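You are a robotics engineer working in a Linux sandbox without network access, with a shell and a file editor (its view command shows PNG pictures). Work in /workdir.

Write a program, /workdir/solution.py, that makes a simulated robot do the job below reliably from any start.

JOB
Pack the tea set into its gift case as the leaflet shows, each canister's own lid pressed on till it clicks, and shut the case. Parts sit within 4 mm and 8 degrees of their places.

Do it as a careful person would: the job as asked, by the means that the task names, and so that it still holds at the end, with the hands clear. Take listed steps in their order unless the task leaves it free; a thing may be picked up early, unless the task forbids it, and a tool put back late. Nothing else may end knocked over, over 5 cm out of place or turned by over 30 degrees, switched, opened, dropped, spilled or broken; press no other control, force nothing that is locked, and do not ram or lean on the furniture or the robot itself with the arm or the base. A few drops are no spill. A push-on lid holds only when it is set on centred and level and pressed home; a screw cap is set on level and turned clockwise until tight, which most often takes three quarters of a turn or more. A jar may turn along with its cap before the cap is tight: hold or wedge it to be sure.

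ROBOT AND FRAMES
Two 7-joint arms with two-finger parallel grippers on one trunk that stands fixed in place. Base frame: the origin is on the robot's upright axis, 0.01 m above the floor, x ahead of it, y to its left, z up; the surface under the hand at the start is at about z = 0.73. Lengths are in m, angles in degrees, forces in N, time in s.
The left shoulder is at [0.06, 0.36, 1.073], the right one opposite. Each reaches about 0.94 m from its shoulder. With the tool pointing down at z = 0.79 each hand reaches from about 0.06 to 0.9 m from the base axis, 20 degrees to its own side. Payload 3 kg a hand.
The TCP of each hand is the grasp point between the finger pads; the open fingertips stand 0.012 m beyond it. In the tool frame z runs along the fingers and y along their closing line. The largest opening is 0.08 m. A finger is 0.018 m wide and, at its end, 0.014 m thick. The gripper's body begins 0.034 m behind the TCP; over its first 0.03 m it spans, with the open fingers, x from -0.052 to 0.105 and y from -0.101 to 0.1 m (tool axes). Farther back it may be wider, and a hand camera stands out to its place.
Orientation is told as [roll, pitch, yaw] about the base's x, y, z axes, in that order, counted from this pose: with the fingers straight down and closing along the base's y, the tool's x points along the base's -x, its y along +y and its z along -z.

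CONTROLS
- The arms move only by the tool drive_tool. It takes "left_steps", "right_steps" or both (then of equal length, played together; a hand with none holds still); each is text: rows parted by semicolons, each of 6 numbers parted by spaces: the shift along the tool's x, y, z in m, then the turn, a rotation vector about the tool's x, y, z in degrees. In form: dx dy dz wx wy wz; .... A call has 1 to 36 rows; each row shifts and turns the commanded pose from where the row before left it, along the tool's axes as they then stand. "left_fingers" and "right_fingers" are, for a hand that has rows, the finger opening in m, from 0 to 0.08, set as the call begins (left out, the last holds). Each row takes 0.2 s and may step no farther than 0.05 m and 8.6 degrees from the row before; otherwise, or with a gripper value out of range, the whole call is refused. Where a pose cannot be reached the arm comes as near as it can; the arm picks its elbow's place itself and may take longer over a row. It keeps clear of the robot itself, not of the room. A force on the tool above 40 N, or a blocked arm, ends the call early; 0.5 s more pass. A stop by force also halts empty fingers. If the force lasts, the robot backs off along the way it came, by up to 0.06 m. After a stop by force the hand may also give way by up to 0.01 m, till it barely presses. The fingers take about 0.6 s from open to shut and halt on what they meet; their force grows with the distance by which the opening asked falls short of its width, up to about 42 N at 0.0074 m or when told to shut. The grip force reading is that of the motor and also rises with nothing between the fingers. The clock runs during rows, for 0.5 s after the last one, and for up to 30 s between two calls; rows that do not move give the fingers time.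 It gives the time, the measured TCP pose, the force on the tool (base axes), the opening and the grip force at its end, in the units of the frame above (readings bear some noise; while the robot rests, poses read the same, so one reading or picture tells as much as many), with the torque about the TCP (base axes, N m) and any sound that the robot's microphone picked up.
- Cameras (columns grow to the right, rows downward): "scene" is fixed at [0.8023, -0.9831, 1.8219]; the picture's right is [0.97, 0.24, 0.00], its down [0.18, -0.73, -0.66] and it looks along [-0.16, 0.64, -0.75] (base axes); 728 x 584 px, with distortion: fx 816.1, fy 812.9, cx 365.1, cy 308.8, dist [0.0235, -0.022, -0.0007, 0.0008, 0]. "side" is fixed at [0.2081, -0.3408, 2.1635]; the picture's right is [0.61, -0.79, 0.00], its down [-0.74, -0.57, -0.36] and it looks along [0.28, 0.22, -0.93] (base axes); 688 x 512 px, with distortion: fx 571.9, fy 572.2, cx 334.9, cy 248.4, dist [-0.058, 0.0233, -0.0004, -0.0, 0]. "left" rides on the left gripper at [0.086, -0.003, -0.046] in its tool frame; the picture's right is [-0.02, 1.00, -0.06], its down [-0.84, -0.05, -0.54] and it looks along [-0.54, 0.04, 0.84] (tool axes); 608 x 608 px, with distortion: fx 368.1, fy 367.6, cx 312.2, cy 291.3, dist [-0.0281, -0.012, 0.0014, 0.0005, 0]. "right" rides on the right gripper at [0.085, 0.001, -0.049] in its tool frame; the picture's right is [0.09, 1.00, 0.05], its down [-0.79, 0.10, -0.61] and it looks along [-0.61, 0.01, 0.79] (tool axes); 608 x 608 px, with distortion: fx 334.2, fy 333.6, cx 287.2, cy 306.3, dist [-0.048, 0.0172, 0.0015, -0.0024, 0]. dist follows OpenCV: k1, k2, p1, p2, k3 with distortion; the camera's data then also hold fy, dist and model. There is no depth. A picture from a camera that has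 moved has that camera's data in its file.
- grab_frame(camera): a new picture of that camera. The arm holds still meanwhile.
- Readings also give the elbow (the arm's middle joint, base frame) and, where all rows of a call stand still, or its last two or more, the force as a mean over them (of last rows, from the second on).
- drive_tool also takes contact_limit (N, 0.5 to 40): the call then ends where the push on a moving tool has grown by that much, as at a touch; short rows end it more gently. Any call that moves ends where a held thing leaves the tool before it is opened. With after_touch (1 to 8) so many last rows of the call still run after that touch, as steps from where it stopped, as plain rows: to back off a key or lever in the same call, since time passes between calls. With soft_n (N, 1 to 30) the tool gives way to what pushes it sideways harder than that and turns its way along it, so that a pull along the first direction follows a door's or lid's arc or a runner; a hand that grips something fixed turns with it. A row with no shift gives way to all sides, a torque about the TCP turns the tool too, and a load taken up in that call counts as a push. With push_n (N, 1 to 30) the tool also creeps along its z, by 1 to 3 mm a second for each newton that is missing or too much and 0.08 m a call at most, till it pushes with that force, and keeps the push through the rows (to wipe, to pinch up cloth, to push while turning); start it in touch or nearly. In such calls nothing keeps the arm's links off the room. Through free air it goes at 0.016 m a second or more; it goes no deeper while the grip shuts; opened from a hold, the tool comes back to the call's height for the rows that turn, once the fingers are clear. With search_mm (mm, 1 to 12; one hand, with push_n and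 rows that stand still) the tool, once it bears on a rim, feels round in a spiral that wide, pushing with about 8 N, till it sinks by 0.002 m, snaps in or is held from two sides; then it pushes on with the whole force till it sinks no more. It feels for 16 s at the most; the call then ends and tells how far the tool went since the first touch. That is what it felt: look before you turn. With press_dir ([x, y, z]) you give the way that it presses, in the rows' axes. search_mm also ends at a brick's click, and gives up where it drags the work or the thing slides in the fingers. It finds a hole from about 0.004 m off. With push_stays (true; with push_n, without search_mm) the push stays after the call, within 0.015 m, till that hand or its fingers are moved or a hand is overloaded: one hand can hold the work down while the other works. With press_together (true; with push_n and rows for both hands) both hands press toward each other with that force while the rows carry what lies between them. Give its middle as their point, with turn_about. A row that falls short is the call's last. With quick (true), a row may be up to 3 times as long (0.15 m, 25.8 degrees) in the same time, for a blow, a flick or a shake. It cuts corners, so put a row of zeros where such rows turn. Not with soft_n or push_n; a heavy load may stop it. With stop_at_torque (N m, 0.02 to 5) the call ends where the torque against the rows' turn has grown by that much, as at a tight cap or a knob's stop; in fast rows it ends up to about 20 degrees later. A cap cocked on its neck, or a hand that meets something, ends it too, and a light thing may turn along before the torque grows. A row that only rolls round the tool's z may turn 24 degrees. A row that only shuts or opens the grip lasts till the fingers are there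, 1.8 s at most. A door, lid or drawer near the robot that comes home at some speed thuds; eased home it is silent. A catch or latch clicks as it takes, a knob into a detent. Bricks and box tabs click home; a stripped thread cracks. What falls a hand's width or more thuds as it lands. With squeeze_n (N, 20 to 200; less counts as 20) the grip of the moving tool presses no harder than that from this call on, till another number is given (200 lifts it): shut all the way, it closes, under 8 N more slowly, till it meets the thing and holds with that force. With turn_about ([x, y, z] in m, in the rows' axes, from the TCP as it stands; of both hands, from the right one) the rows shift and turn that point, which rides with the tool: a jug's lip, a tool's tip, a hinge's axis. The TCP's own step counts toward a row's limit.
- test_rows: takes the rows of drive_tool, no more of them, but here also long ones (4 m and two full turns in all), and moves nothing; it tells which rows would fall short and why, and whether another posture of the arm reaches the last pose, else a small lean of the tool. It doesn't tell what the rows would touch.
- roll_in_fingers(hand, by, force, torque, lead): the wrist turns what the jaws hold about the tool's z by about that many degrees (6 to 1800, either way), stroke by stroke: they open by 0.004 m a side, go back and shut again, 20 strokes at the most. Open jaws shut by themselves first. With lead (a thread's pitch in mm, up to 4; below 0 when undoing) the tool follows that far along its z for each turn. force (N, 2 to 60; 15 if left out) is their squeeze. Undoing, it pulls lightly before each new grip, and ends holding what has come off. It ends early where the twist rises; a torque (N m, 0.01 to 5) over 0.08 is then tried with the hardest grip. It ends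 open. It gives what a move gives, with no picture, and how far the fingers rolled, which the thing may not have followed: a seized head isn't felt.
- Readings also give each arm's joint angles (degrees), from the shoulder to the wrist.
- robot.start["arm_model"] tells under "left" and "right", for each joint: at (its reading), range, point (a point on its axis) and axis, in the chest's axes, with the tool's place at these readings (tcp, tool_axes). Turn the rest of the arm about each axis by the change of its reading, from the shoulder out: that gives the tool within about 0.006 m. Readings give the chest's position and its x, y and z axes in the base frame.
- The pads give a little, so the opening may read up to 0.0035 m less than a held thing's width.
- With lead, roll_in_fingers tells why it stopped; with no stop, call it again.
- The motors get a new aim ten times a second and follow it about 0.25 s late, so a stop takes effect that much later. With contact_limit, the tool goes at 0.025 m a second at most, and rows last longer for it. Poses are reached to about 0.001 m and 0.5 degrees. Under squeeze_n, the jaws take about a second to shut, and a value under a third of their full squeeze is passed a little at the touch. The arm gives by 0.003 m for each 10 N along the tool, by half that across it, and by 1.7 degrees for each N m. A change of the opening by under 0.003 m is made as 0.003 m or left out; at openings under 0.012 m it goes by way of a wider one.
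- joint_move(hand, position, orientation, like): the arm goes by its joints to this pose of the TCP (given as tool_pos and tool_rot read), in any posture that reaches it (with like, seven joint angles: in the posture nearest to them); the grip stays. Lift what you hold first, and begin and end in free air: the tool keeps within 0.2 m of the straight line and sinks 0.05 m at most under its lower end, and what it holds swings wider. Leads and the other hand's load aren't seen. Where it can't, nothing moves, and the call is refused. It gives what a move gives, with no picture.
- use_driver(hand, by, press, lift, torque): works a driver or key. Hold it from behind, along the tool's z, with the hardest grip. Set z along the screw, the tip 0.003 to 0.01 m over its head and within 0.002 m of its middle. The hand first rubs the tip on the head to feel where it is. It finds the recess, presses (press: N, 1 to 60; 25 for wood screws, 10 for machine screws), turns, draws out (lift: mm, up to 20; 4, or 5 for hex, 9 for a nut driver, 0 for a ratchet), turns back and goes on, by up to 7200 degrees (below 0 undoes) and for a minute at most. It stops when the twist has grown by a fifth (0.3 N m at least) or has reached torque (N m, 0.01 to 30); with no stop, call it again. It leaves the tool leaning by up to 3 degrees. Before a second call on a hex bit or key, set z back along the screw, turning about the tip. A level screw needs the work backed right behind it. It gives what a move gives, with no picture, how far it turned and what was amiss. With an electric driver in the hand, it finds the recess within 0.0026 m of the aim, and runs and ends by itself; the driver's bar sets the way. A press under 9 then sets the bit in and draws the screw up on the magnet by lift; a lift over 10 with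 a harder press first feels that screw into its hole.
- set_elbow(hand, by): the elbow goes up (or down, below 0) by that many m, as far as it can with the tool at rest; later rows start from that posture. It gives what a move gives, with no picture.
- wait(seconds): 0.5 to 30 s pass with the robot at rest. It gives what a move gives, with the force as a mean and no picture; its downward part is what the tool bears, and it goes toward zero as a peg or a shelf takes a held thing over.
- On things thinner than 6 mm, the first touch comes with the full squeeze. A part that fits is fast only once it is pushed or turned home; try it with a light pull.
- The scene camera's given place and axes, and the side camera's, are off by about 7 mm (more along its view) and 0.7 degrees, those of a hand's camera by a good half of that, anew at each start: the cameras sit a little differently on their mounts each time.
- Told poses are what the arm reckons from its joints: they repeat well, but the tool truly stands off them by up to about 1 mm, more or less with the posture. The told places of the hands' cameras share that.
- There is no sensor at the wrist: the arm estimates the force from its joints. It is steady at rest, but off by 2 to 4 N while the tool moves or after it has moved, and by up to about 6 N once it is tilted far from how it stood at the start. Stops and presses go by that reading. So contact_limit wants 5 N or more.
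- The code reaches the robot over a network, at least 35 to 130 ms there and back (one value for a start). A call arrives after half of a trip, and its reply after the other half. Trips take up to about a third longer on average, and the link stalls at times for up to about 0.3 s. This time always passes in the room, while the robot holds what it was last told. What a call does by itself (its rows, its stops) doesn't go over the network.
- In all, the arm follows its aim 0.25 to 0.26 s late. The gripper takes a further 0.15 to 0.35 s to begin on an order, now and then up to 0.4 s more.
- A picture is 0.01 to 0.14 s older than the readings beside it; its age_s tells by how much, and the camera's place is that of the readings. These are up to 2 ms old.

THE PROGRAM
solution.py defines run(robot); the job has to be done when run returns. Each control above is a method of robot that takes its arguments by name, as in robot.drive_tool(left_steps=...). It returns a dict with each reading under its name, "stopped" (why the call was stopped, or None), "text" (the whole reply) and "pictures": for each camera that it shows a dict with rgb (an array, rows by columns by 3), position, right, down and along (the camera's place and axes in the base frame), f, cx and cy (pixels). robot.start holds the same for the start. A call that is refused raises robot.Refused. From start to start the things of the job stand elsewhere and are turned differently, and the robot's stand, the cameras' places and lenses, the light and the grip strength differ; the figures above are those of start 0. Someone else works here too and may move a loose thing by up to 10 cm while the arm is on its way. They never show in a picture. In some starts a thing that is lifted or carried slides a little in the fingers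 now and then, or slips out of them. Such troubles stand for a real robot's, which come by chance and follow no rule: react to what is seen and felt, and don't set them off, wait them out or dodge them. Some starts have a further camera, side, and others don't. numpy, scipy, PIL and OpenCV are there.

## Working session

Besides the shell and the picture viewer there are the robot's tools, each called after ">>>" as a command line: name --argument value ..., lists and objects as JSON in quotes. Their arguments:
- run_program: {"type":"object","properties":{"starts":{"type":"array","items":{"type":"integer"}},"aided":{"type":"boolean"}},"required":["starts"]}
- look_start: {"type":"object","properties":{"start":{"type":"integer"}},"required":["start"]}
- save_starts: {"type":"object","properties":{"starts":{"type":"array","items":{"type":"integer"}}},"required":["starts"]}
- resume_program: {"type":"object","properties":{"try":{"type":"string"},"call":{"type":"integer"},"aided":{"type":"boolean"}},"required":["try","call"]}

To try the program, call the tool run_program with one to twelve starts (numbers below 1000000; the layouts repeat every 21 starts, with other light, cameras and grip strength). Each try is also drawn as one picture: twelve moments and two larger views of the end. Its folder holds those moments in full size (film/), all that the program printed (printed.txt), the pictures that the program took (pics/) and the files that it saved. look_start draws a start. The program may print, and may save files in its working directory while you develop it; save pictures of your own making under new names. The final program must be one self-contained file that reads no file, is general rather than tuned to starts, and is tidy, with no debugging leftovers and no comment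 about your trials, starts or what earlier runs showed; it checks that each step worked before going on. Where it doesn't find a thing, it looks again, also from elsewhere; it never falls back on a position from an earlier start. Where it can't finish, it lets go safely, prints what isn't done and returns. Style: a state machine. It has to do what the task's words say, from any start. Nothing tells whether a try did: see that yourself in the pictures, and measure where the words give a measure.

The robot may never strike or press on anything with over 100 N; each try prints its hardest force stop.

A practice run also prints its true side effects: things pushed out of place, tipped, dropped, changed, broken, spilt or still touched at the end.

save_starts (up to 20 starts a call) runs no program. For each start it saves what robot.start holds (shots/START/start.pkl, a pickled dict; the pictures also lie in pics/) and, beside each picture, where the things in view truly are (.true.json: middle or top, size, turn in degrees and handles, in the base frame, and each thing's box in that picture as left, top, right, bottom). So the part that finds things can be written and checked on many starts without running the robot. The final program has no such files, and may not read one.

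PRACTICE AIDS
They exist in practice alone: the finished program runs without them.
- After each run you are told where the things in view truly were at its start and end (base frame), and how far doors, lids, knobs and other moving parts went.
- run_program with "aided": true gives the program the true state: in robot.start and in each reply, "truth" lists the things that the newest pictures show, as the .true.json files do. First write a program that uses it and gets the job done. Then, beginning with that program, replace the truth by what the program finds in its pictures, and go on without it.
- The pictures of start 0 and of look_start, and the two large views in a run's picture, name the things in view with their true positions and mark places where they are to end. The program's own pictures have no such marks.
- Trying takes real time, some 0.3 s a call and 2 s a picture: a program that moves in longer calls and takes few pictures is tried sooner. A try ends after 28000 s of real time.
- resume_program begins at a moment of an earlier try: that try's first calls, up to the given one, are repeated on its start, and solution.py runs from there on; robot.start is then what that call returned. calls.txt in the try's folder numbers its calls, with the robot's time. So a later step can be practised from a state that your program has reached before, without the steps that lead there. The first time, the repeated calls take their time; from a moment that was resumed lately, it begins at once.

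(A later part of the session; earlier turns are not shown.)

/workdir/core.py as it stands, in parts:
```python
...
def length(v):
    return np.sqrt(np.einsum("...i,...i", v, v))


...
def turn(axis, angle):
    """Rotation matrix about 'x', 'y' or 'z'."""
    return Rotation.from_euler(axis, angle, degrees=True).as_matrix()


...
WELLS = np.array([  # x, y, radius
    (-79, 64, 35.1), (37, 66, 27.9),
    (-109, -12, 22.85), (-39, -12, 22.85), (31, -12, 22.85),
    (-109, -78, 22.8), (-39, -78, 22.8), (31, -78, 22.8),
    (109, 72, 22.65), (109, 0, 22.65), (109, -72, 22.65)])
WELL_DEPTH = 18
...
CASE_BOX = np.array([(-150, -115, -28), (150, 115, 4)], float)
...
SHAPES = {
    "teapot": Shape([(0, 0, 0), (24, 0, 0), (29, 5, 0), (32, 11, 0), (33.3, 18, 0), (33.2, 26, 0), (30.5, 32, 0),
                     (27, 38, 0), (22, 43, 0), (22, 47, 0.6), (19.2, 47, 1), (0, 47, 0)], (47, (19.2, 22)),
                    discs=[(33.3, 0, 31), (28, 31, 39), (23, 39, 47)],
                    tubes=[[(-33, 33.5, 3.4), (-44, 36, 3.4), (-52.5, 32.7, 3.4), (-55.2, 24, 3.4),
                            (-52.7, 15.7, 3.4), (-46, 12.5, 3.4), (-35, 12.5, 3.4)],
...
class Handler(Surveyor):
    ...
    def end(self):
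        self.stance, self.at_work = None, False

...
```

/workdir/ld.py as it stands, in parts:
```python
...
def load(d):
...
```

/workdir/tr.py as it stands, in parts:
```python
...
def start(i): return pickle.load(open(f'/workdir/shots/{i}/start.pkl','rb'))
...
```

```bash
cd /workdir && cat > ends.txt <<'EOF'
20 -45 -44: 601 -53 749,591 47 766,592 48 795,674 -32 769,673 -32 791,614 -83 763,566 -34 763,517 15 763,471 -32 763,568 -129 763,520 -81 763,728 -79 771,677 -129 771,628 -179 771,728 -79 798,677 -129 798
72 -163 -163: 577 148 750,670 110 768,670 109 797,560 74 771,560 74 794,610 171 765,544 150 765,677 190 765,658 253 765,590 234 765,525 213 765,492 48 773,473 117 773,452 185 773,492 48 800,473 117 800
73 -17 -16: 413 -27 754,358 55 772,358 55 801,468 25 775,468 25 797,440 -49 768,307 -7 768,373 -27 768,290 -71 768,421 -110 768,355 -90 768,538 9 777,518 -59 777,497 -127 777,538 9 804,518 -59 804
74 -7 -5: 540 89 765,468 165 783,469 164 813,586 152 786,587 151 809,429 90 779,500 82 779,571 73 779,491 15 779,420 23 779,562 6 779,659 148 788,651 75 788,641 3 788,659 148 816,651 75 816
75 -171 -170: 587 90 751,672 41 768,672 41 796,561 21 771,561 22 793,622 107 764,556 96 764,687 118 764,612 170 764,545 160 764,677 179 764,494 4 773,483 73 773,472 142 773,494 4 799,483 73 799
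76 -151 -149: 575 -112 751,675 -129 769,674 -129 799,575 -189 772,575 -188 795,602 -83 766,662 -48 766,541 -118 766,508 -59 766,569 -25 766,632 8 766,514 -228 774,479 -166 774,443 -103 774,514 -228 801,479 -166 801
EOF
cat > chk.py <<'EOF'
from core import *
import sys
for l in open('ends.txt'):
    h,r=l.split(':'); s,yaw,ty=map(int,h.split())
    if sys.argv[1:] and str(s) not in sys.argv[1:]: continue
    P=np.array([p.split() for p in r.split(',')],float); Q=(P[1:]-P[0])@turn('z',yaw)
    near=lambda q,ks:min(ks,key=lambda k:length(WELLS[k,:2]-q[:2]))
    white=[k for k in range(2,8) if WELLS[k,1]>-40]; green=[k for k in range(2,8) if k not in white]; red,black,blue=sorted((8,9,10),key=lambda k:-WELLS[k,1])
    w=[0,0,1,1]+[near(q,white) for q in Q[4:7]]+[near(q,green) for q in Q[7:10]]+[red,black,blue,red,black]
    W=WELLS[w,:2]; k=(W*Q[:,:2]).sum()/(W*W).sum(); e=length(Q[:,:2]-k*W)
    kinds=['teapot','clay lid','beaker','strainer']+['cup']*6+['canister']*3+['lid']*2
    z=np.array([0,41,0,36]+[0]*9+[47.5]*2)+[SHAPES[x].height/2 for x in kinds]-WELL_DEPTH-CASE_BOX[:,2].mean()
    print(s,'scale %.3f'%k,'wells',len(set(w)),'max xy off %.1f mm'%e.max(),'max z off %.1f mm'%np.abs(Q[:,2]-k*z).max(),'lids z',(Q[:,2]-k*z)[-2:].round(1),'teapot turn',ty-yaw)
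EOF
python3 chk.py; wc -c runs/028*/printed.txt
cat > endpics.py <<'EOF'
import glob,cv2,numpy as np,sys,os,json
from core import turn,to_world,pose
E={l.split()[0]:l for l in open('ends.txt')}; out=[]
for d in sorted(glob.glob(f'runs/{sys.argv[1]}*')):
    s=d.split('start')[1]; h,r=E[s].split(':'); c=np.array(r.split(',')[0].split(),float)/1e3; yaw=int(h.split()[1]); C=[]
    for f in sorted(glob.glob(d+'/pics/*.json'),key=lambda f:int(os.path.basename(f).split('_')[0]))[-12:]:
        j=json.load(open(f)); v=c+(0,0,.03)-j['position']; z=v@j['along']; u=np.array([j['cx']+j['f']*(v@j['right'])/z,j['cy']+j['f']*(v@j['down'])/z])
        C.append((np.linalg.norm(u-(304,230)),f,u,j['f']/z))
    _,f,u,k=min(C); im=cv2.imread(f[:-4]+'png'); n=int(k*.46)
    im=cv2.resize(cv2.getRectSubPix(im,(n,n),tuple(u)),(420,420),interpolation=cv2.INTER_CUBIC); im=(255*(im/255)**.7).astype(np.uint8); cv2.putText(im,s,(3,20),0,.7,(255,255,255),2); out.append(im)
while len(out)%3: out.append(out[0]*0)
for f in glob.glob('view/*'): os.remove(f)
cv2.imwrite(f'view/ends_{sys.argv[1]}.png',np.vstack([np.hstack(out[i:i+3]) for i in range(0,len(out),3)]))
EOF
python3 endpics.py 028
```

```text
20 scale 0.989 wells 11 max xy off 1.8 mm max z off 1.0 mm lids z [0.1 0.1] teapot turn 1
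72 scale 0.996 wells 11 max xy off 2.2 mm max z off 1.1 mm lids z [0.7 0.7] teapot turn 0
73 scale 0.991 wells 11 max xy off 3.3 mm max z off 0.9 mm lids z [0.9 0.9] teapot turn 1
74 scale 1.020 wells 11 max xy off 1.4 mm max z off 0.5 mm lids z [0.5 0.5] teapot turn 2
75 scale 0.963 wells 11 max xy off 2.5 mm max z off 0.5 mm lids z [0.3 0.3] teapot turn 1
76 scale 1.002 wells 11 max xy off 2.8 mm max z off 1.0 mm lids z [0.4 0.4] teapot turn 2
0 runs/028_start20/printed.txt
0 runs/028_start72/printed.txt
0 runs/028_start73/printed.txt
0 runs/028_start74/printed.txt
0 runs/028_start75/printed.txt
0 runs/028_start76/printed.txt
0 total
```

View /workdir/view/ends_028.png

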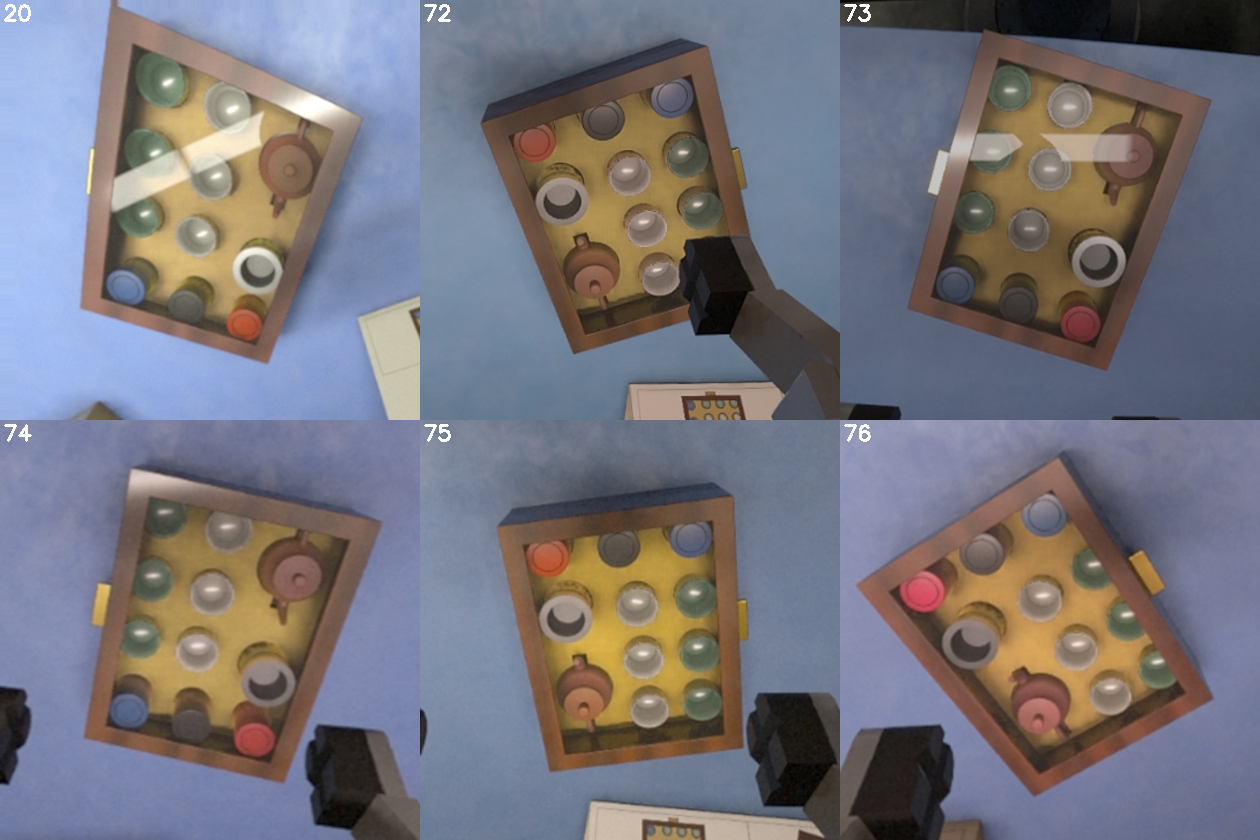

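```bash
cd /workdir && cat >> chk.py <<'EOF'
    f=lambda x:((P[1:]-P[0]-(x[1],x[2],0))@turn('z',yaw+x[0]))[:,:2]-k*W
    x=least_squares(lambda x:f(x).ravel(),np.zeros(3),bounds=(-.5,.5)).x; e=length(f(x)); print('    case pose fitted within its rounding: max %.1f mm (%s)'%(e.max(),kinds[e.argmax()]))
EOF
python3 chk.py | grep fitted; head -c 600 runs/028_start74/calls.txt; echo; awk '{print NF}' runs/028*/calls.txt | sort | uniq -c
```

```text
    case pose fitted within its rounding: max 1.3 mm (clay lid)
    case pose fitted within its rounding: max 1.6 mm (cup)
    case pose fitted within its rounding: max 2.4 mm (cup)
    case pose fitted within its rounding: max 1.3 mm (teapot)
    case pose fitted within its rounding: max 1.9 mm (cup)
    case pose fitted within its rounding: max 1.8 mm (cup)
1 0.1 s grab_frame
2 0.2 s grab_frame
3 1.6 s drive_tool
4 3.0 s drive_tool
5 4.6 s joint_move
6 6.0 s joint_move
7 7.5 s joint_move
8 9.3 s joint_move
9 9.3 s grab_frame
10 12.0 s joint_move
11 12.1 s grab_frame
12 14.4 s joint_move
13 14.5 s grab_frame
14 18.4 s joint_move
15 18.5 s grab_frame
16 22.1 s joint_move
17 22.2 s grab_frame
18 23.9 s joint_move
19 24.0 s grab_frame
20 26.2 s joint_move
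21 27.9 s joint_move
22 28.0 s grab_frame
23 30.6 s joint_move
24 30.7 s grab_frame
25 33.1 s joint_move
26 33.1 s grab_frame
27 37.0 s joint_move
28 37.1 s grab_frame
29 40.7 s joint_move
30 40.8 s
   4045 4
```

>>> run_program --starts '[77,78,79,81,82,84,85,86]'

```text
start 77: the program ran to its end; ended at 1133 s after 633 calls; force stops 0; side effects: none; picture: runs/029_start77/film.png
truly, at the start (base frame, m): wooden gift case middle [0.582, 0.046, 0.756], turned -83.0 degrees; small clay teapot middle [0.437, 0.298, 0.764], turned 11.0 degrees; small clay lid middle [0.868, -0.042, 0.753], turned 39.0 degrees; green serving beaker middle [0.766, -0.148, 0.767], turned -42.0 degrees; tea strainer middle [0.873, -0.181, 0.754], turned -55.0 degrees; white tasting cup middle [0.467, -0.365, 0.761], turned -137.0 degrees; white tasting cup middle [0.751, -0.286, 0.761], turned 157.0 degrees; white tasting cup middle [0.435, 0.4, 0.761], turned 62.0 degrees; green tasting cup middle [0.702, -0.323, 0.761], turned 70.0 degrees; green tasting cup middle [0.751, 0.313, 0.761], turned 71.0 degrees; green tasting cup middle [0.678, 0.28, 0.761], turned -161.0 degrees; red tea canister middle [0.684, -0.194, 0.769], turned -74.0 degrees; black tea canister middle [0.665, 0.342, 0.769], turned -169.0 degrees; blue tea canister middle [0.388, 0.043, 0.769], turned 4.0 degrees; red canister lid middle [0.393, -0.055, 0.749], turned -54.0 degrees; black canister lid middle [0.588, -0.204, 0.749], turned 141.0 degrees
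truly, at the end (base frame, m): wooden gift case middle [0.622, 0.005, 0.756], turned -23.0 degrees; small clay teapot middle [0.576, 0.093, 0.774], turned -23.0 degrees; small clay lid middle [0.576, 0.093, 0.803], turned -65.0 degrees; green serving beaker middle [0.682, 0.051, 0.777], turned 103.0 degrees; tea strainer middle [0.682, 0.052, 0.799], turned -168.0 degrees; white tasting cup middle [0.646, -0.017, 0.77], turned 160.0 degrees; white tasting cup middle [0.582, 0.01, 0.77], turned 94.0 degrees; white tasting cup middle [0.52, 0.036, 0.77], turned 49.0 degrees; green tasting cup middle [0.495, -0.023, 0.77], turned 117.0 degrees; green tasting cup middle [0.62, -0.077, 0.77], turned -132.0 degrees; green tasting cup middle [0.557, -0.05, 0.77], turned 65.0 degrees; red tea canister middle [0.748, 0.028, 0.779], turned -98.0 degrees; black tea canister middle [0.721, -0.037, 0.779], turned -2.0 degrees; blue tea canister middle [0.692, -0.102, 0.779], turned 70.0 degrees; red canister lid middle [0.748, 0.028, 0.805], turned -8.0 degrees; black canister lid middle [0.721, -0.037, 0.805], turned 148.0 degrees

start 78: the program ran to its end; ended at 1050 s after 595 calls; force stops 1, the hardest at 40 N; side effects: none; picture: runs/029_start78/film.png
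truly, at the start (base frame, m): wooden gift case middle [0.627, 0.009, 0.762], turned -109.0 degrees; small clay teapot middle [0.388, 0.203, 0.769], turned 102.0 degrees; small clay lid middle [0.507, 0.492, 0.758], turned -169.0 degrees; green serving beaker middle [0.539, -0.186, 0.773], turned 178.0 degrees; tea strainer middle [0.752, -0.354, 0.759], turned 133.0 degrees; white tasting cup middle [0.747, 0.317, 0.766], turned -89.0 degrees; white tasting cup middle [0.445, 0.349, 0.766], turned 168.0 degrees; white tasting cup middle [0.743, 0.212, 0.766], turned 126.0 degrees; green tasting cup middle [0.894, -0.041, 0.766], turned 34.0 degrees; green tasting cup middle [0.821, 0.165, 0.766], turned -95.0 degrees; green tasting cup middle [0.547, -0.317, 0.766], turned -151.0 degrees; red tea canister middle [0.66, -0.248, 0.775], turned -32.0 degrees; black tea canister middle [0.73, 0.434, 0.775], turned -29.0 degrees; blue tea canister middle [0.664, 0.221, 0.775], turned -56.0 degrees; red canister lid middle [0.819, -0.151, 0.754], turned -124.0 degrees; black canister lid middle [0.401, -0.221, 0.754], turned 138.0 degrees
truly, at the end (base frame, m): wooden gift case middle [0.466, 0.087, 0.762], turned -109.0 degrees; small clay teapot middle [0.554, 0.141, 0.779], turned -108.0 degrees; small clay lid middle [0.554, 0.14, 0.809], turned -178.0 degrees; green serving beaker middle [0.517, 0.029, 0.783], turned 119.0 degrees; tea strainer middle [0.518, 0.029, 0.806], turned 164.0 degrees; white tasting cup middle [0.445, 0.061, 0.776], turned 92.0 degrees; white tasting cup middle [0.467, 0.127, 0.776], turned -141.0 degrees; white tasting cup middle [0.49, 0.194, 0.776], turned 56.0 degrees; green tasting cup middle [0.382, 0.082, 0.776], turned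 86.0 degrees; green tasting cup middle [0.426, 0.216, 0.776], turned 126.0 degrees; green tasting cup middle [0.405, 0.148, 0.776], turned -31.0 degrees; red tea canister middle [0.498, -0.041, 0.785], turned -101.0 degrees; black tea canister middle [0.43, -0.017, 0.785], turned -8.0 degrees; blue tea canister middle [0.362, 0.006, 0.785], turned 155.0 degrees; red canister lid middle [0.498, -0.041, 0.812], turned 57.0 degrees; black canister lid middle [0.43, -0.017, 0.812], turned 149.0 degrees

start 79: the program ran to its end; ended at 1010 s after 571 calls; force stops 0; side effects: none; picture: runs/029_start79/film.png
truly, at the start (base frame, m): wooden gift case middle [0.641, 0.038, 0.758], turned -94.0 degrees; small clay teapot middle [0.381, 0.205, 0.765], turned 125.0 degrees; small clay lid middle [0.439, 0.351, 0.754], turned 37.0 degrees; green serving beaker middle [0.746, -0.271, 0.769], turned 10.0 degrees; tea strainer middle [0.852, 0.082, 0.755], turned -72.0 degrees; white tasting cup middle [0.477, -0.061, 0.762], turned -30.0 degrees; white tasting cup middle [0.764, 0.247, 0.762], turned 129.0 degrees; white tasting cup middle [0.757, 0.389, 0.762], turned 116.0 degrees; green tasting cup middle [0.524, -0.375, 0.762], turned 3.0 degrees; green tasting cup middle [0.708, 0.289, 0.762], turned 110.0 degrees; green tasting cup middle [0.621, 0.302, 0.762], turned 177.0 degrees; red tea canister middle [0.51, 0.425, 0.771], turned 113.0 degrees; black tea canister middle [0.52, -0.25, 0.771], turned -19.0 degrees; blue tea canister middle [0.527, -0.192, 0.771], turned 72.0 degrees; red canister lid middle [0.773, -0.359, 0.75], turned 31.0 degrees; black canister lid middle [0.874, -0.105, 0.75], turned 166.0 degrees
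truly, at the end (base frame, m): wooden gift case middle [0.601, 0.036, 0.758], turned -4.0 degrees; small clay teapot middle [0.528, 0.104, 0.775], turned -3.0 degrees; small clay lid middle [0.528, 0.104, 0.804], turned -77.0 degrees; green serving beaker middle [0.642, 0.099, 0.778], turned 76.0 degrees; tea strainer middle [0.643, 0.098, 0.8], turned 54.0 degrees; white tasting cup middle [0.494, 0.032, 0.772], turned -3.0 degrees; white tasting cup middle [0.632, 0.023, 0.772], turned 115.0 degrees; white tasting cup middle [0.563, 0.027, 0.772], turned 72.0 degrees; green tasting cup middle [0.49, -0.033, 0.772], turned 69.0 degrees; green tasting cup middle [0.627, -0.042, 0.772], turned 26.0 degrees; green tasting cup middle [0.559, -0.038, 0.772], turned 43.0 degrees; red tea canister middle [0.712, 0.098, 0.78], turned 48.0 degrees; black tea canister middle [0.708, 0.028, 0.78], turned 7.0 degrees; blue tea canister middle [0.703, -0.042, 0.78], turned 80.0 degrees; red canister lid middle [0.712, 0.098, 0.807], turned 67.0 degrees; black canister lid middle [0.708, 0.028, 0.807], turned 102.0 degrees

start 81: the program ran to its end; ended at 1418 s after 793 calls; force stops 0; side effects: none; picture: runs/029_start81/film.png
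truly, at the start (base frame, m): wooden gift case middle [0.659, -0.093, 0.757], turned -81.0 degrees; small clay teapot middle [0.589, 0.345, 0.765], turned 163.0 degrees; small clay lid middle [0.785, -0.388, 0.754], turned -102.0 degrees; green serving beaker middle [0.899, -0.039, 0.768], turned -161.0 degrees; tea strainer middle [0.623, -0.384, 0.755], turned 29.0 degrees; white tasting cup middle [0.488, -0.344, 0.762], turned 21.0 degrees; white tasting cup middle [0.429, -0.087, 0.762], turned 168.0 degrees; white tasting cup middle [0.416, 0.197, 0.762], turned 6.0 degrees; green tasting cup middle [0.715, 0.238, 0.762], turned -118.0 degrees; green tasting cup middle [0.746, 0.122, 0.762], turned 99.0 degrees; green tasting cup middle [0.425, -0.161, 0.762], turned 27.0 degrees; red tea canister middle [0.911, -0.154, 0.77], turned -142.0 degrees; black tea canister middle [0.812, 0.221, 0.77], turned 42.0 degrees; blue tea canister middle [0.621, -0.288, 0.77], turned 107.0 degrees; red canister lid middle [0.368, -0.375, 0.75], turned 49.0 degrees; black canister lid middle [0.48, 0.089, 0.75], turned 44.0 degrees
truly, at the end (base frame, m): wooden gift case middle [0.579, 0.024, 0.757], turned -52.0 degrees; small clay teapot middle [0.581, 0.121, 0.774], turned -51.0 degrees; small clay lid middle [0.582, 0.121, 0.803], turned -64.0 degrees; green serving beaker middle [0.651, 0.035, 0.778], turned 176.0 degrees; tea strainer middle [0.65, 0.035, 0.799], turned 108.0 degrees; white tasting cup middle [0.589, -0.008, 0.771], turned 19.0 degrees; white tasting cup middle [0.548, 0.046, 0.771], turned 63.0 degrees; white tasting cup middle [0.506, 0.099, 0.771], turned -85.0 degrees; green tasting cup middle [0.539, -0.046, 0.771], turned 100.0 degrees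; green tasting cup middle [0.497, 0.006, 0.771], turned 53.0 degrees; green tasting cup middle [0.456, 0.06, 0.771], turned 43.0 degrees; red tea canister middle [0.699, -0.017, 0.78], turned 116.0 degrees; black tea canister middle [0.643, -0.059, 0.78], turned -10.0 degrees; blue tea canister middle [0.59, -0.101, 0.78], turned 87.0 degrees; red canister lid middle [0.699, -0.017, 0.806], turned -156.0 degrees; black canister lid middle [0.643, -0.059, 0.806], turned -8.0 degrees

start 82: the program ran to its end; ended at 1181 s after 675 calls; force stops 0; side effects: none; picture: runs/029_start82/film.png
truly, at the start (base frame, m): wooden gift case middle [0.63, -0.045, 0.75], turned -94.0 degrees; small clay teapot middle [0.563, 0.198, 0.758], turned -84.0 degrees; small clay lid middle [0.732, 0.34, 0.746], turned -4.0 degrees; green serving beaker middle [0.76, 0.215, 0.762], turned -116.0 degrees; tea strainer middle [0.499, -0.435, 0.747], turned -115.0 degrees; white tasting cup middle [0.653, 0.183, 0.755], turned -113.0 degrees; white tasting cup middle [0.33, -0.217, 0.755], turned 128.0 degrees; white tasting cup middle [0.457, 0.305, 0.755], turned 79.0 degrees; green tasting cup middle [0.604, 0.344, 0.755], turned 5.0 degrees; green tasting cup middle [0.854, -0.057, 0.755], turned -146.0 degrees; green tasting cup middle [0.425, 0.086, 0.755], turned 118.0 degrees; red tea canister middle [0.808, -0.359, 0.764], turned -74.0 degrees; black tea canister middle [0.36, 0.088, 0.764], turned -136.0 degrees; blue tea canister middle [0.719, -0.253, 0.764], turned -129.0 degrees; red canister lid middle [0.852, -0.226, 0.742], turned -163.0 degrees; black canister lid middle [0.433, -0.126, 0.742], turned -27.0 degrees
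truly, at the end (base frame, m): wooden gift case middle [0.589, 0.075, 0.75], turned -108.0 degrees; small clay teapot middle [0.68, 0.133, 0.768], turned -107.0 degrees; small clay lid middle [0.68, 0.132, 0.8], turned 10.0 degrees; green serving beaker middle [0.643, 0.016, 0.772], turned -133.0 degrees; tea strainer middle [0.644, 0.016, 0.796], turned -13.0 degrees; white tasting cup middle [0.567, 0.048, 0.765], turned -167.0 degrees; white tasting cup middle [0.611, 0.187, 0.765], turned 101.0 degrees; white tasting cup middle [0.589, 0.117, 0.765], turned 81.0 degrees; green tasting cup middle [0.501, 0.067, 0.765], turned -42.0 degrees; green tasting cup middle [0.546, 0.209, 0.765], turned -43.0 degrees; green tasting cup middle [0.523, 0.139, 0.765], turned 150.0 degrees; red tea canister middle [0.626, -0.057, 0.774], turned 149.0 degrees; black tea canister middle [0.553, -0.035, 0.774], turned -164.0 degrees; blue tea canister middle [0.482, -0.012, 0.774], turned -106.0 degrees; red canister lid middle [0.626, -0.057, 0.803], turned 69.0 degrees; black canister lid middle [0.553, -0.035, 0.803], turned 5.0 degrees

start 84: the program ran to its end; ended at 1037 s after 576 calls; force stops 0; side effects: none; picture: runs/029_start84/film.png
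truly, at the start (base frame, m): wooden gift case middle [0.541, -0.068, 0.746], turned -110.0 degrees; small clay teapot middle [0.444, 0.305, 0.753], turned 124.0 degrees; small clay lid middle [0.788, -0.005, 0.742], turned -4.0 degrees; green serving beaker middle [0.834, -0.239, 0.757], turned 83.0 degrees; tea strainer middle [0.69, -0.444, 0.743], turned 30.0 degrees; white tasting cup middle [0.783, 0.084, 0.75], turned -162.0 degrees; white tasting cup middle [0.624, 0.186, 0.75], turned 104.0 degrees; white tasting cup middle [0.399, 0.113, 0.75], turned 103.0 degrees; green tasting cup middle [0.736, 0.311, 0.75], turned 96.0 degrees; green tasting cup middle [0.717, 0.246, 0.75], turned -2.0 degrees; green tasting cup middle [0.543, -0.272, 0.75], turned 65.0 degrees; red tea canister middle [0.754, -0.143, 0.759], turned 46.0 degrees; black tea canister middle [0.602, -0.33, 0.759], turned -172.0 degrees; blue tea canister middle [0.605, 0.272, 0.759], turned -50.0 degrees; red canister lid middle [0.408, -0.424, 0.738], turned -142.0 degrees; black canister lid middle [0.7, -0.316, 0.738], turned 61.0 degrees
truly, at the end (base frame, m): wooden gift case middle [0.379, -0.027, 0.746], turned -96.0 degrees; small clay teapot middle [0.45, 0.043, 0.763], turned -94.0 degrees; small clay lid middle [0.451, 0.044, 0.792], turned -130.0 degrees; green serving beaker middle [0.441, -0.071, 0.766], turned 152.0 degrees; tea strainer middle [0.441, -0.071, 0.789], turned 75.0 degrees; white tasting cup middle [0.371, 0.012, 0.76], turned 41.0 degrees; white tasting cup middle [0.365, -0.057, 0.76], turned -91.0 degrees; white tasting cup middle [0.378, 0.079, 0.76], turned 157.0 degrees; green tasting cup middle [0.306, 0.017, 0.76], turned 100.0 degrees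; green tasting cup middle [0.313, 0.085, 0.76], turned -98.0 degrees; green tasting cup middle [0.3, -0.052, 0.76], turned 100.0 degrees; red tea canister middle [0.439, -0.141, 0.768], turned -160.0 degrees; black tea canister middle [0.369, -0.134, 0.768], turned -97.0 degrees; blue tea canister middle [0.299, -0.128, 0.768], turned -96.0 degrees; red canister lid middle [0.439, -0.141, 0.795], turned -30.0 degrees; black canister lid middle [0.369, -0.134, 0.795], turned 96.0 degrees

start 85: the program ran to its end; ended at 1018 s after 571 calls; force stops 0; side effects: none; picture: runs/029_start85/film.png
truly, at the start (base frame, m): wooden gift case middle [0.499, 0.17, 0.751], turned -16.0 degrees; small clay teapot middle [0.638, 0.552, 0.759], turned -102.0 degrees; small clay lid middle [0.512, 0.439, 0.747], turned -139.0 degrees; green serving beaker middle [0.685, -0.154, 0.763], turned 90.0 degrees; tea strainer middle [0.474, 0.513, 0.749], turned 47.0 degrees; white tasting cup middle [0.72, 0.198, 0.756], turned -59.0 degrees; white tasting cup middle [0.808, 0.272, 0.756], turned 44.0 degrees; white tasting cup middle [0.6, -0.036, 0.756], turned -88.0 degrees; green tasting cup middle [0.801, 0.1, 0.756], turned -151.0 degrees; green tasting cup middle [0.699, -0.066, 0.756], turned 157.0 degrees; green tasting cup middle [0.346, 0.514, 0.756], turned 149.0 degrees; red tea canister middle [0.601, -0.2, 0.765], turned 46.0 degrees; black tea canister middle [0.572, 0.513, 0.765], turned 2.0 degrees; blue tea canister middle [0.567, 0.663, 0.765], turned 165.0 degrees; red canister lid middle [0.394, -0.091, 0.743], turned -23.0 degrees; black canister lid middle [0.84, 0.039, 0.743], turned -125.0 degrees
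truly, at the end (base frame, m): wooden gift case middle [0.499, 0.169, 0.751], turned -15.0 degrees; small clay teapot middle [0.437, 0.256, 0.77], turned -15.0 degrees; small clay lid middle [0.436, 0.257, 0.801], turned 55.0 degrees; green serving beaker middle [0.555, 0.225, 0.773], turned 56.0 degrees; tea strainer middle [0.555, 0.227, 0.797], turned -98.0 degrees; white tasting cup middle [0.457, 0.168, 0.766], turned -45.0 degrees; white tasting cup middle [0.528, 0.148, 0.766], turned 69.0 degrees; white tasting cup middle [0.385, 0.187, 0.766], turned -144.0 degrees; green tasting cup middle [0.439, 0.101, 0.766], turned 153.0 degrees; green tasting cup middle [0.367, 0.12, 0.766], turned -139.0 degrees; green tasting cup middle [0.51, 0.082, 0.766], turned 94.0 degrees; red tea canister middle [0.631, 0.212, 0.775], turned 131.0 degrees; black tea canister middle [0.611, 0.139, 0.775], turned -72.0 degrees; blue tea canister middle [0.59, 0.066, 0.775], turned 80.0 degrees; red canister lid middle [0.631, 0.212, 0.804], turned 51.0 degrees; black canister lid middle [0.611, 0.139, 0.804], turned 40.0 degrees

start 86: the program ran to its end; ended at 1162 s after 659 calls; force stops 0; side effects: none; picture: runs/029_start86/film.png
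truly, at the start (base frame, m): wooden gift case middle [0.719, 0.082, 0.749], turned 4.0 degrees; small clay teapot middle [0.434, 0.29, 0.758], turned 107.0 degrees; small clay lid middle [0.592, 0.556, 0.745], turned 71.0 degrees; green serving beaker middle [0.441, 0.125, 0.761], turned -4.0 degrees; tea strainer middle [0.57, 0.469, 0.747], turned -157.0 degrees; white tasting cup middle [0.567, -0.105, 0.754], turned 11.0 degrees; white tasting cup middle [0.72, 0.333, 0.754], turned -129.0 degrees; white tasting cup middle [0.756, 0.481, 0.754], turned -133.0 degrees; green tasting cup middle [0.617, -0.208, 0.754], turned 75.0 degrees; green tasting cup middle [0.728, 0.4, 0.754], turned 18.0 degrees; green tasting cup middle [0.829, 0.303, 0.754], turned -67.0 degrees; red tea canister middle [0.505, -0.306, 0.763], turned 124.0 degrees; black tea canister middle [0.855, -0.094, 0.763], turned 14.0 degrees; blue tea canister middle [0.657, 0.388, 0.763], turned 62.0 degrees; red canister lid middle [0.49, -0.038, 0.741], turned -121.0 degrees; black canister lid middle [0.395, -0.016, 0.741], turned 53.0 degrees
truly, at the end (base frame, m): wooden gift case middle [0.44, -0.039, 0.749], turned 4.0 degrees; small clay teapot middle [0.35, 0.024, 0.768], turned 6.0 degrees; small clay lid middle [0.35, 0.024, 0.8], turned -5.0 degrees; green serving beaker middle [0.476, 0.036, 0.772], turned 30.0 degrees; tea strainer middle [0.477, 0.036, 0.796], turned 157.0 degrees; white tasting cup middle [0.397, -0.054, 0.765], turned 80.0 degrees; white tasting cup middle [0.475, -0.049, 0.765], turned 95.0 degrees; white tasting cup middle [0.325, -0.061, 0.765], turned 51.0 degrees; green tasting cup middle [0.405, -0.128, 0.765], turned 79.0 degrees; green tasting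 cup middle [0.329, -0.132, 0.765], turned -4.0 degrees; green tasting cup middle [0.48, -0.12, 0.765], turned 167.0 degrees; red tea canister middle [0.552, 0.047, 0.774], turned 157.0 degrees; black tea canister middle [0.558, -0.031, 0.774], turned -102.0 degrees; blue tea canister middle [0.564, -0.109, 0.774], turned 26.0 degrees; red canister lid middle [0.552, 0.047, 0.803], turned 93.0 degrees; black canister lid middle [0.558, -0.031, 0.803], turned 137.0 degrees
```

```bash
cd /workdir && cat >> ends.txt <<'EOF'
77 -23 -23: 622 5 756,576 93 774,576 93 803,682 51 777,682 52 799,646 -17 770,582 10 770,520 36 770,495 -23 770,620 -77 770,557 -50 770,748 28 779,721 -37 779,692 -102 779,748 28 805,721 -37 805
78 -109 -108: 466 87 762,554 141 779,554 140 809,517 29 783,518 29 806,445 61 776,467 127 776,490 194 776,382 82 776,426 216 776,405 148 776,498 -41 785,430 -17 785,362 6 785,498 -41 812,430 -17 812
79 -4 -3: 601 36 758,528 104 775,528 104 804,642 99 778,643 98 800,494 32 772,632 23 772,563 27 772,490 -33 772,627 -42 772,559 -38 772,712 98 780,708 28 780,703 -42 780,712 98 807,708 28 807
81 -52 -51: 579 24 757,581 121 774,582 121 803,651 35 778,650 35 799,589 -8 771,548 46 771,506 99 771,539 -46 771,497 6 771,456 60 771,699 -17 780,643 -59 780,590 -101 780,699 -17 806,643 -59 806
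82 -108 -107: 589 75 750,680 133 768,680 132 800,643 16 772,644 16 796,567 48 765,611 187 765,589 117 765,501 67 765,546 209 765,523 139 765,626 -57 774,553 -35 774,482 -12 774,626 -57 803,553 -35 803
84 -96 -94: 379 -27 746,450 43 763,451 44 792,441 -71 766,441 -71 789,371 12 760,365 -57 760,378 79 760,306 17 760,313 85 760,300 -52 760,439 -141 768,369 -134 768,299 -128 768,439 -141 795,369 -134 795
85 -15 -15: 499 169 751,437 256 770,436 257 801,555 225 773,555 227 797,457 168 766,528 148 766,385 187 766,439 101 766,367 120 766,510 82 766,631 212 775,611 139 775,590 66 775,631 212 804,611 139 804
86 4 6: 440 -39 749,350 24 768,350 24 800,476 36 772,477 36 796,397 -54 765,475 -49 765,325 -61 765,405 -128 765,329 -132 765,480 -120 765,552 47 774,558 -31 774,564 -109 774,552 47 803,558 -31 803
EOF
cp solution.py bak/final_v1.py
python3 chk.py 77 78 79 81 82 84 85 86; cat runs/029*/printed.txt | wc -c; python3 endpics.py 029
```

```text
77 scale 0.980 wells 11 max xy off 2.1 mm max z off 0.8 mm lids z [0.5 0.5] teapot turn 0
    case pose fitted within its rounding: max 1.6 mm (strainer)
78 scale 1.009 wells 11 max xy off 1.9 mm max z off 0.7 mm lids z [0.1 0.1] teapot turn 1
    case pose fitted within its rounding: max 1.6 mm (cup)
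79 scale 0.979 wells 11 max xy off 1.7 mm max z off 0.6 mm lids z [0.5 0.5] teapot turn 1
    case pose fitted within its rounding: max 1.4 mm (cup)
81 scale 0.961 wells 11 max xy off 1.6 mm max z off 1.4 mm lids z [1.4 1.4] teapot turn 1
    case pose fitted within its rounding: max 1.4 mm (strainer)
82 scale 1.054 wells 11 max xy off 2.3 mm max z off 0.8 mm lids z [0.8 0.8] teapot turn 1
    case pose fitted within its rounding: max 1.7 mm (clay lid)
84 scale 0.984 wells 11 max xy off 2.8 mm max z off 0.7 mm lids z [0.3 0.3] teapot turn 2
    case pose fitted within its rounding: max 1.6 mm (cup)
85 scale 1.056 wells 11 max xy off 1.4 mm max z off 0.7 mm lids z [0.7 0.7] teapot turn 0
    case pose fitted within its rounding: max 1.3 mm (beaker)
86 scale 1.084 wells 11 max xy off 2.1 mm max z off 0.8 mm lids z [0.3 0.3] teapot turn 2
    case pose fitted within its rounding: max 2.5 mm (cup)
0
```

View /workdir/view/ends_029.png

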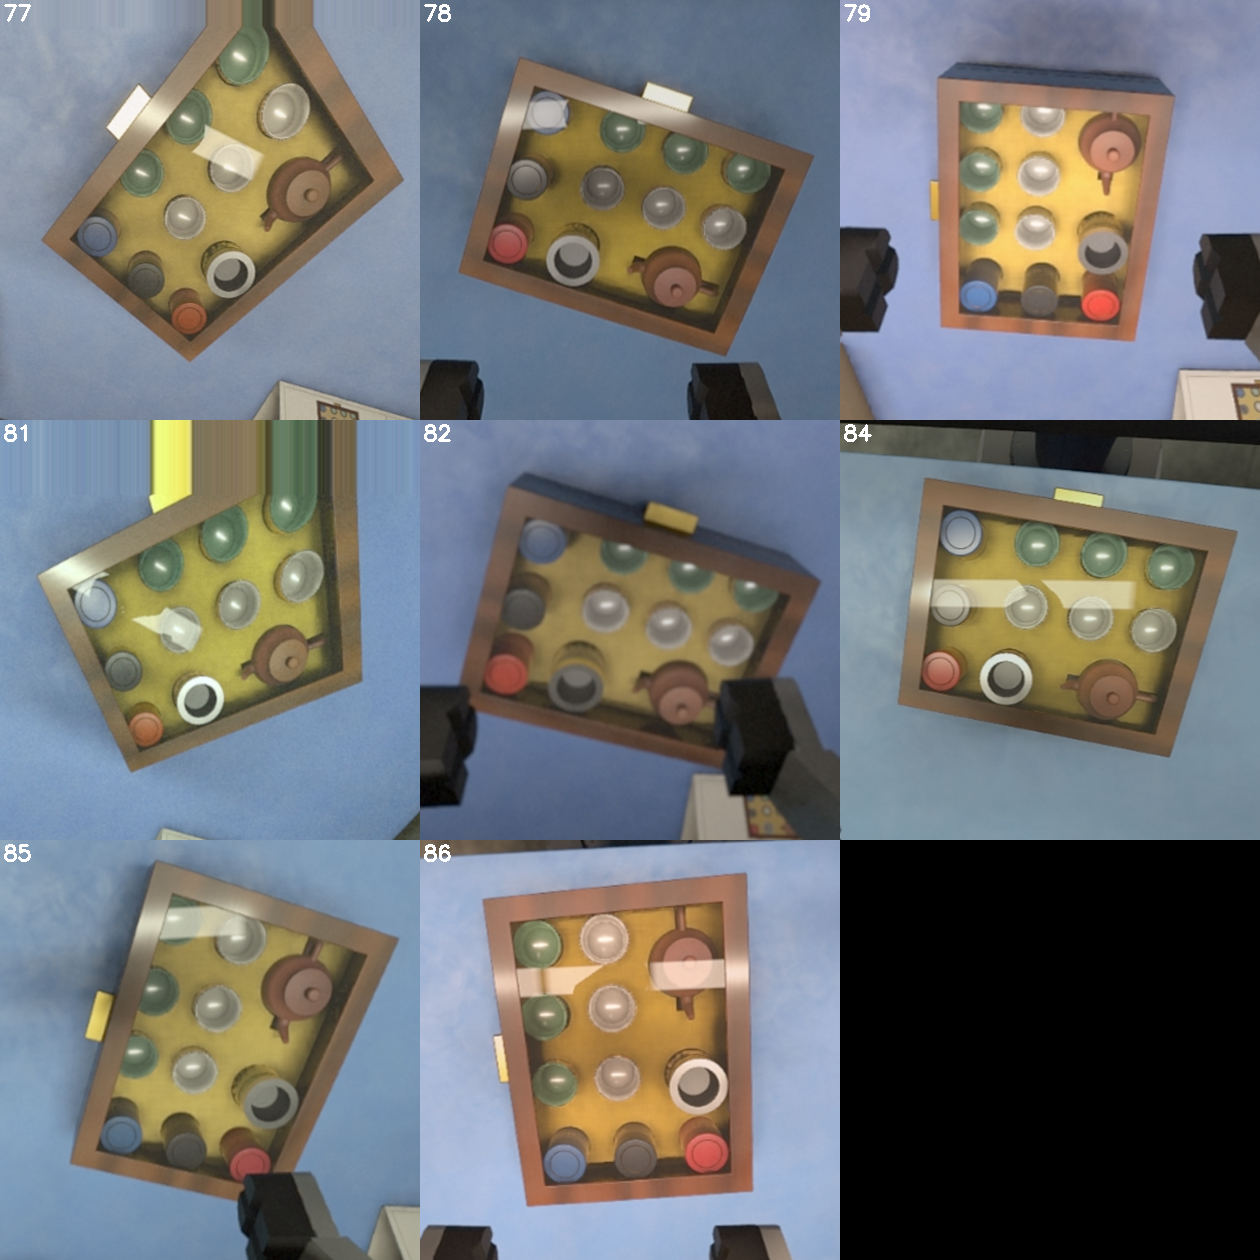

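View /workdir/runs/029_start78/film.png

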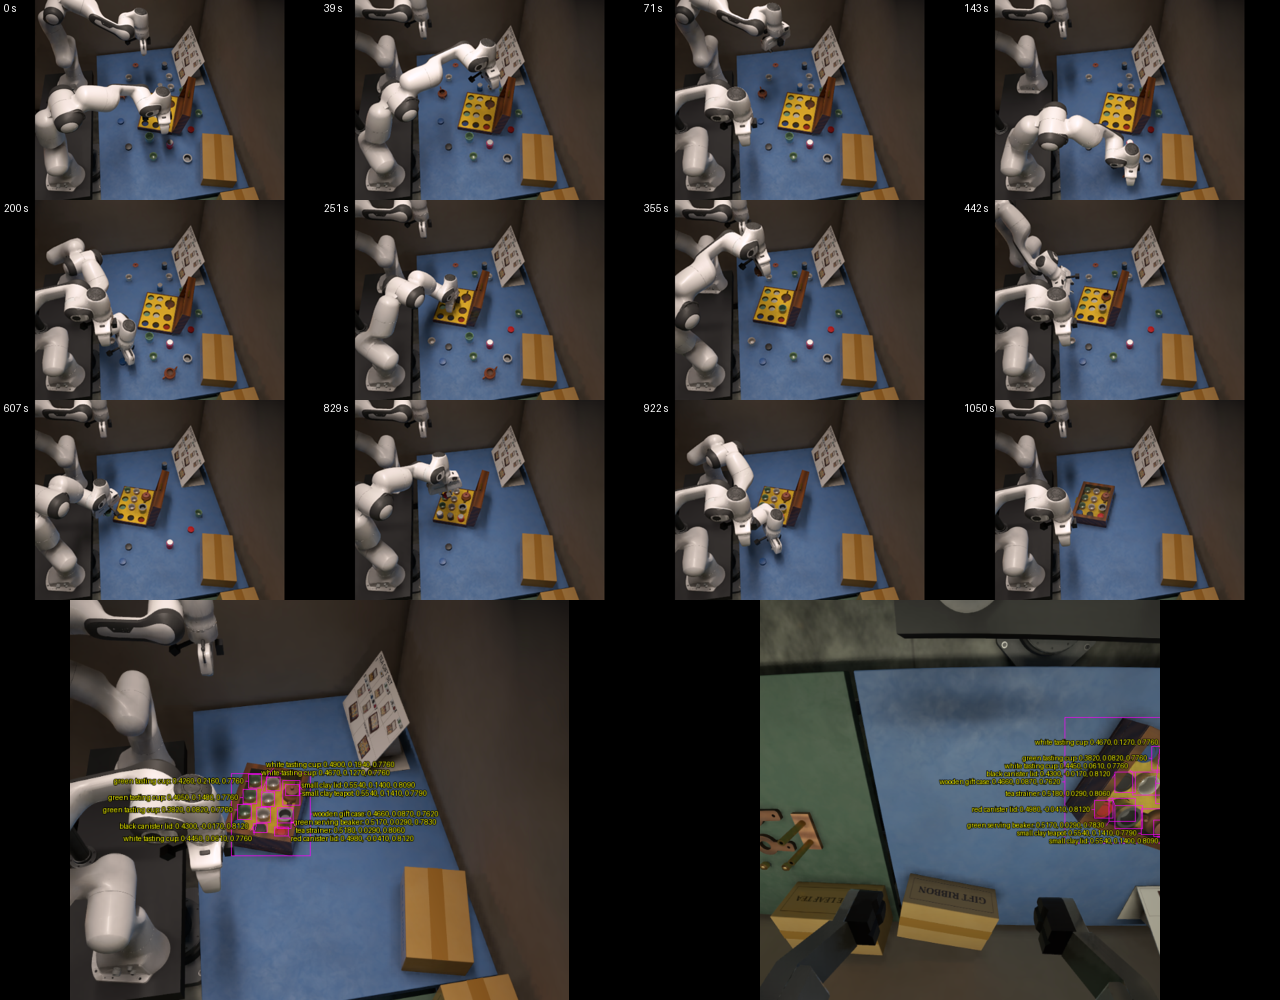

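```bash
cd /workdir && cat > seq.py <<'EOF'
import glob,json,os,sys,re,numpy as np
for d in sorted(sum([glob.glob(f'runs/{p}*') for p in sys.argv[1:]],[])):
    C=[l.split() for l in open(d+'/calls.txt')]; t=np.array([0]+[float(c[1]) for c in C]); s=' '+''.join(c[3][0] for c in C)
    P={int(os.path.basename(f).split('_')[0]):np.array(json.load(open(f))['position']) for f in glob.glob(d+'/pics/*_left.json')}
    first=min(n for n in P if n>2); ov=[n for n in sorted(P) if np.linalg.norm(P[n]-P[first])<.003]
    print(d[-10:],'overviews',[(n,s[n-16:n]) for n in ov[1:-1]])
    print('    presses',[(m.start()+1,np.diff(t[m.start():m.end()]).round(1).tolist()) for m in re.finditer('gd{7,}',s)]) if '78' in d or '77' in d else 0
EOF
python3 seq.py 028 029
```

```text
28_start20 overviews []
28_start72 overviews [(76, 'jjgjgjgjgjgjgjjg'), (240, 'gjgjgjgjgjjjgjgj')]
28_start73 overviews [(261, 'gjgjgjjjjgjjjjgj')]
28_start74 overviews [(451, 'jgjjjgjjjjgjgjgj'), (536, 'jgjjjjgjgjjgjjjg'), (604, 'jjjjjgjjgjjgjjjj')]
28_start75 overviews [(145, 'gjjgjgjgjgjgjgjj')]
28_start76 overviews [(78, 'jgjgjgjgjgjgjjgj'), (128, 'gjgjgjjgjgjgjgjg')]
29_start77 overviews [(118, 'jgjgjgjjgjgjgjgj')]
    presses [(57, [1.3, 3.1, 1.2, 5.1, 3.6, 2.1, 1.4]), (492, [3.7, 1.2, 1.6, 1.5, 2.0, 2.2, 1.1, 1.2]), (525, [3.6, 1.2, 1.6, 1.5, 2.4, 2.2, 0.9, 1.2]), (575, [3.6, 1.2, 1.6, 1.7, 2.3, 2.2, 1.1, 1.2])]
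29_start78 overviews []
    presses [(124, [2.8, 3.2, 1.1, 5.0, 3.9, 1.9, 1.4]), (471, [4.0, 1.6, 1.6, 1.6, 2.3, 2.2, 0.9, 1.2]), (504, [3.7, 1.4, 1.5, 1.6, 2.1, 2.2, 1.0, 1.1]), (535, [3.7, 1.2, 1.5, 1.7, 2.1, 2.2, 1.0, 1.2])]
29_start79 overviews []
29_start81 overviews [(201, 'jgjgjgjgjgjjgjgj'), (383, 'gjgjgjgjjjjgdgdd'), (460, 'gjgjjgdgdddjgdgd'), (608, 'jgdgdddjgdgdddjj')]
29_start82 overviews [(252, 'jgjgjgjjjgjjgjjg')]
29_start84 overviews [(140, 'gjgjjgjgjgjgjgjg')]
29_start85 overviews [(102, 'jgjgjgjgjjgjgjgj')]
29_start86 overviews [(540, 'jgdgdddjgdgddddd')]
```

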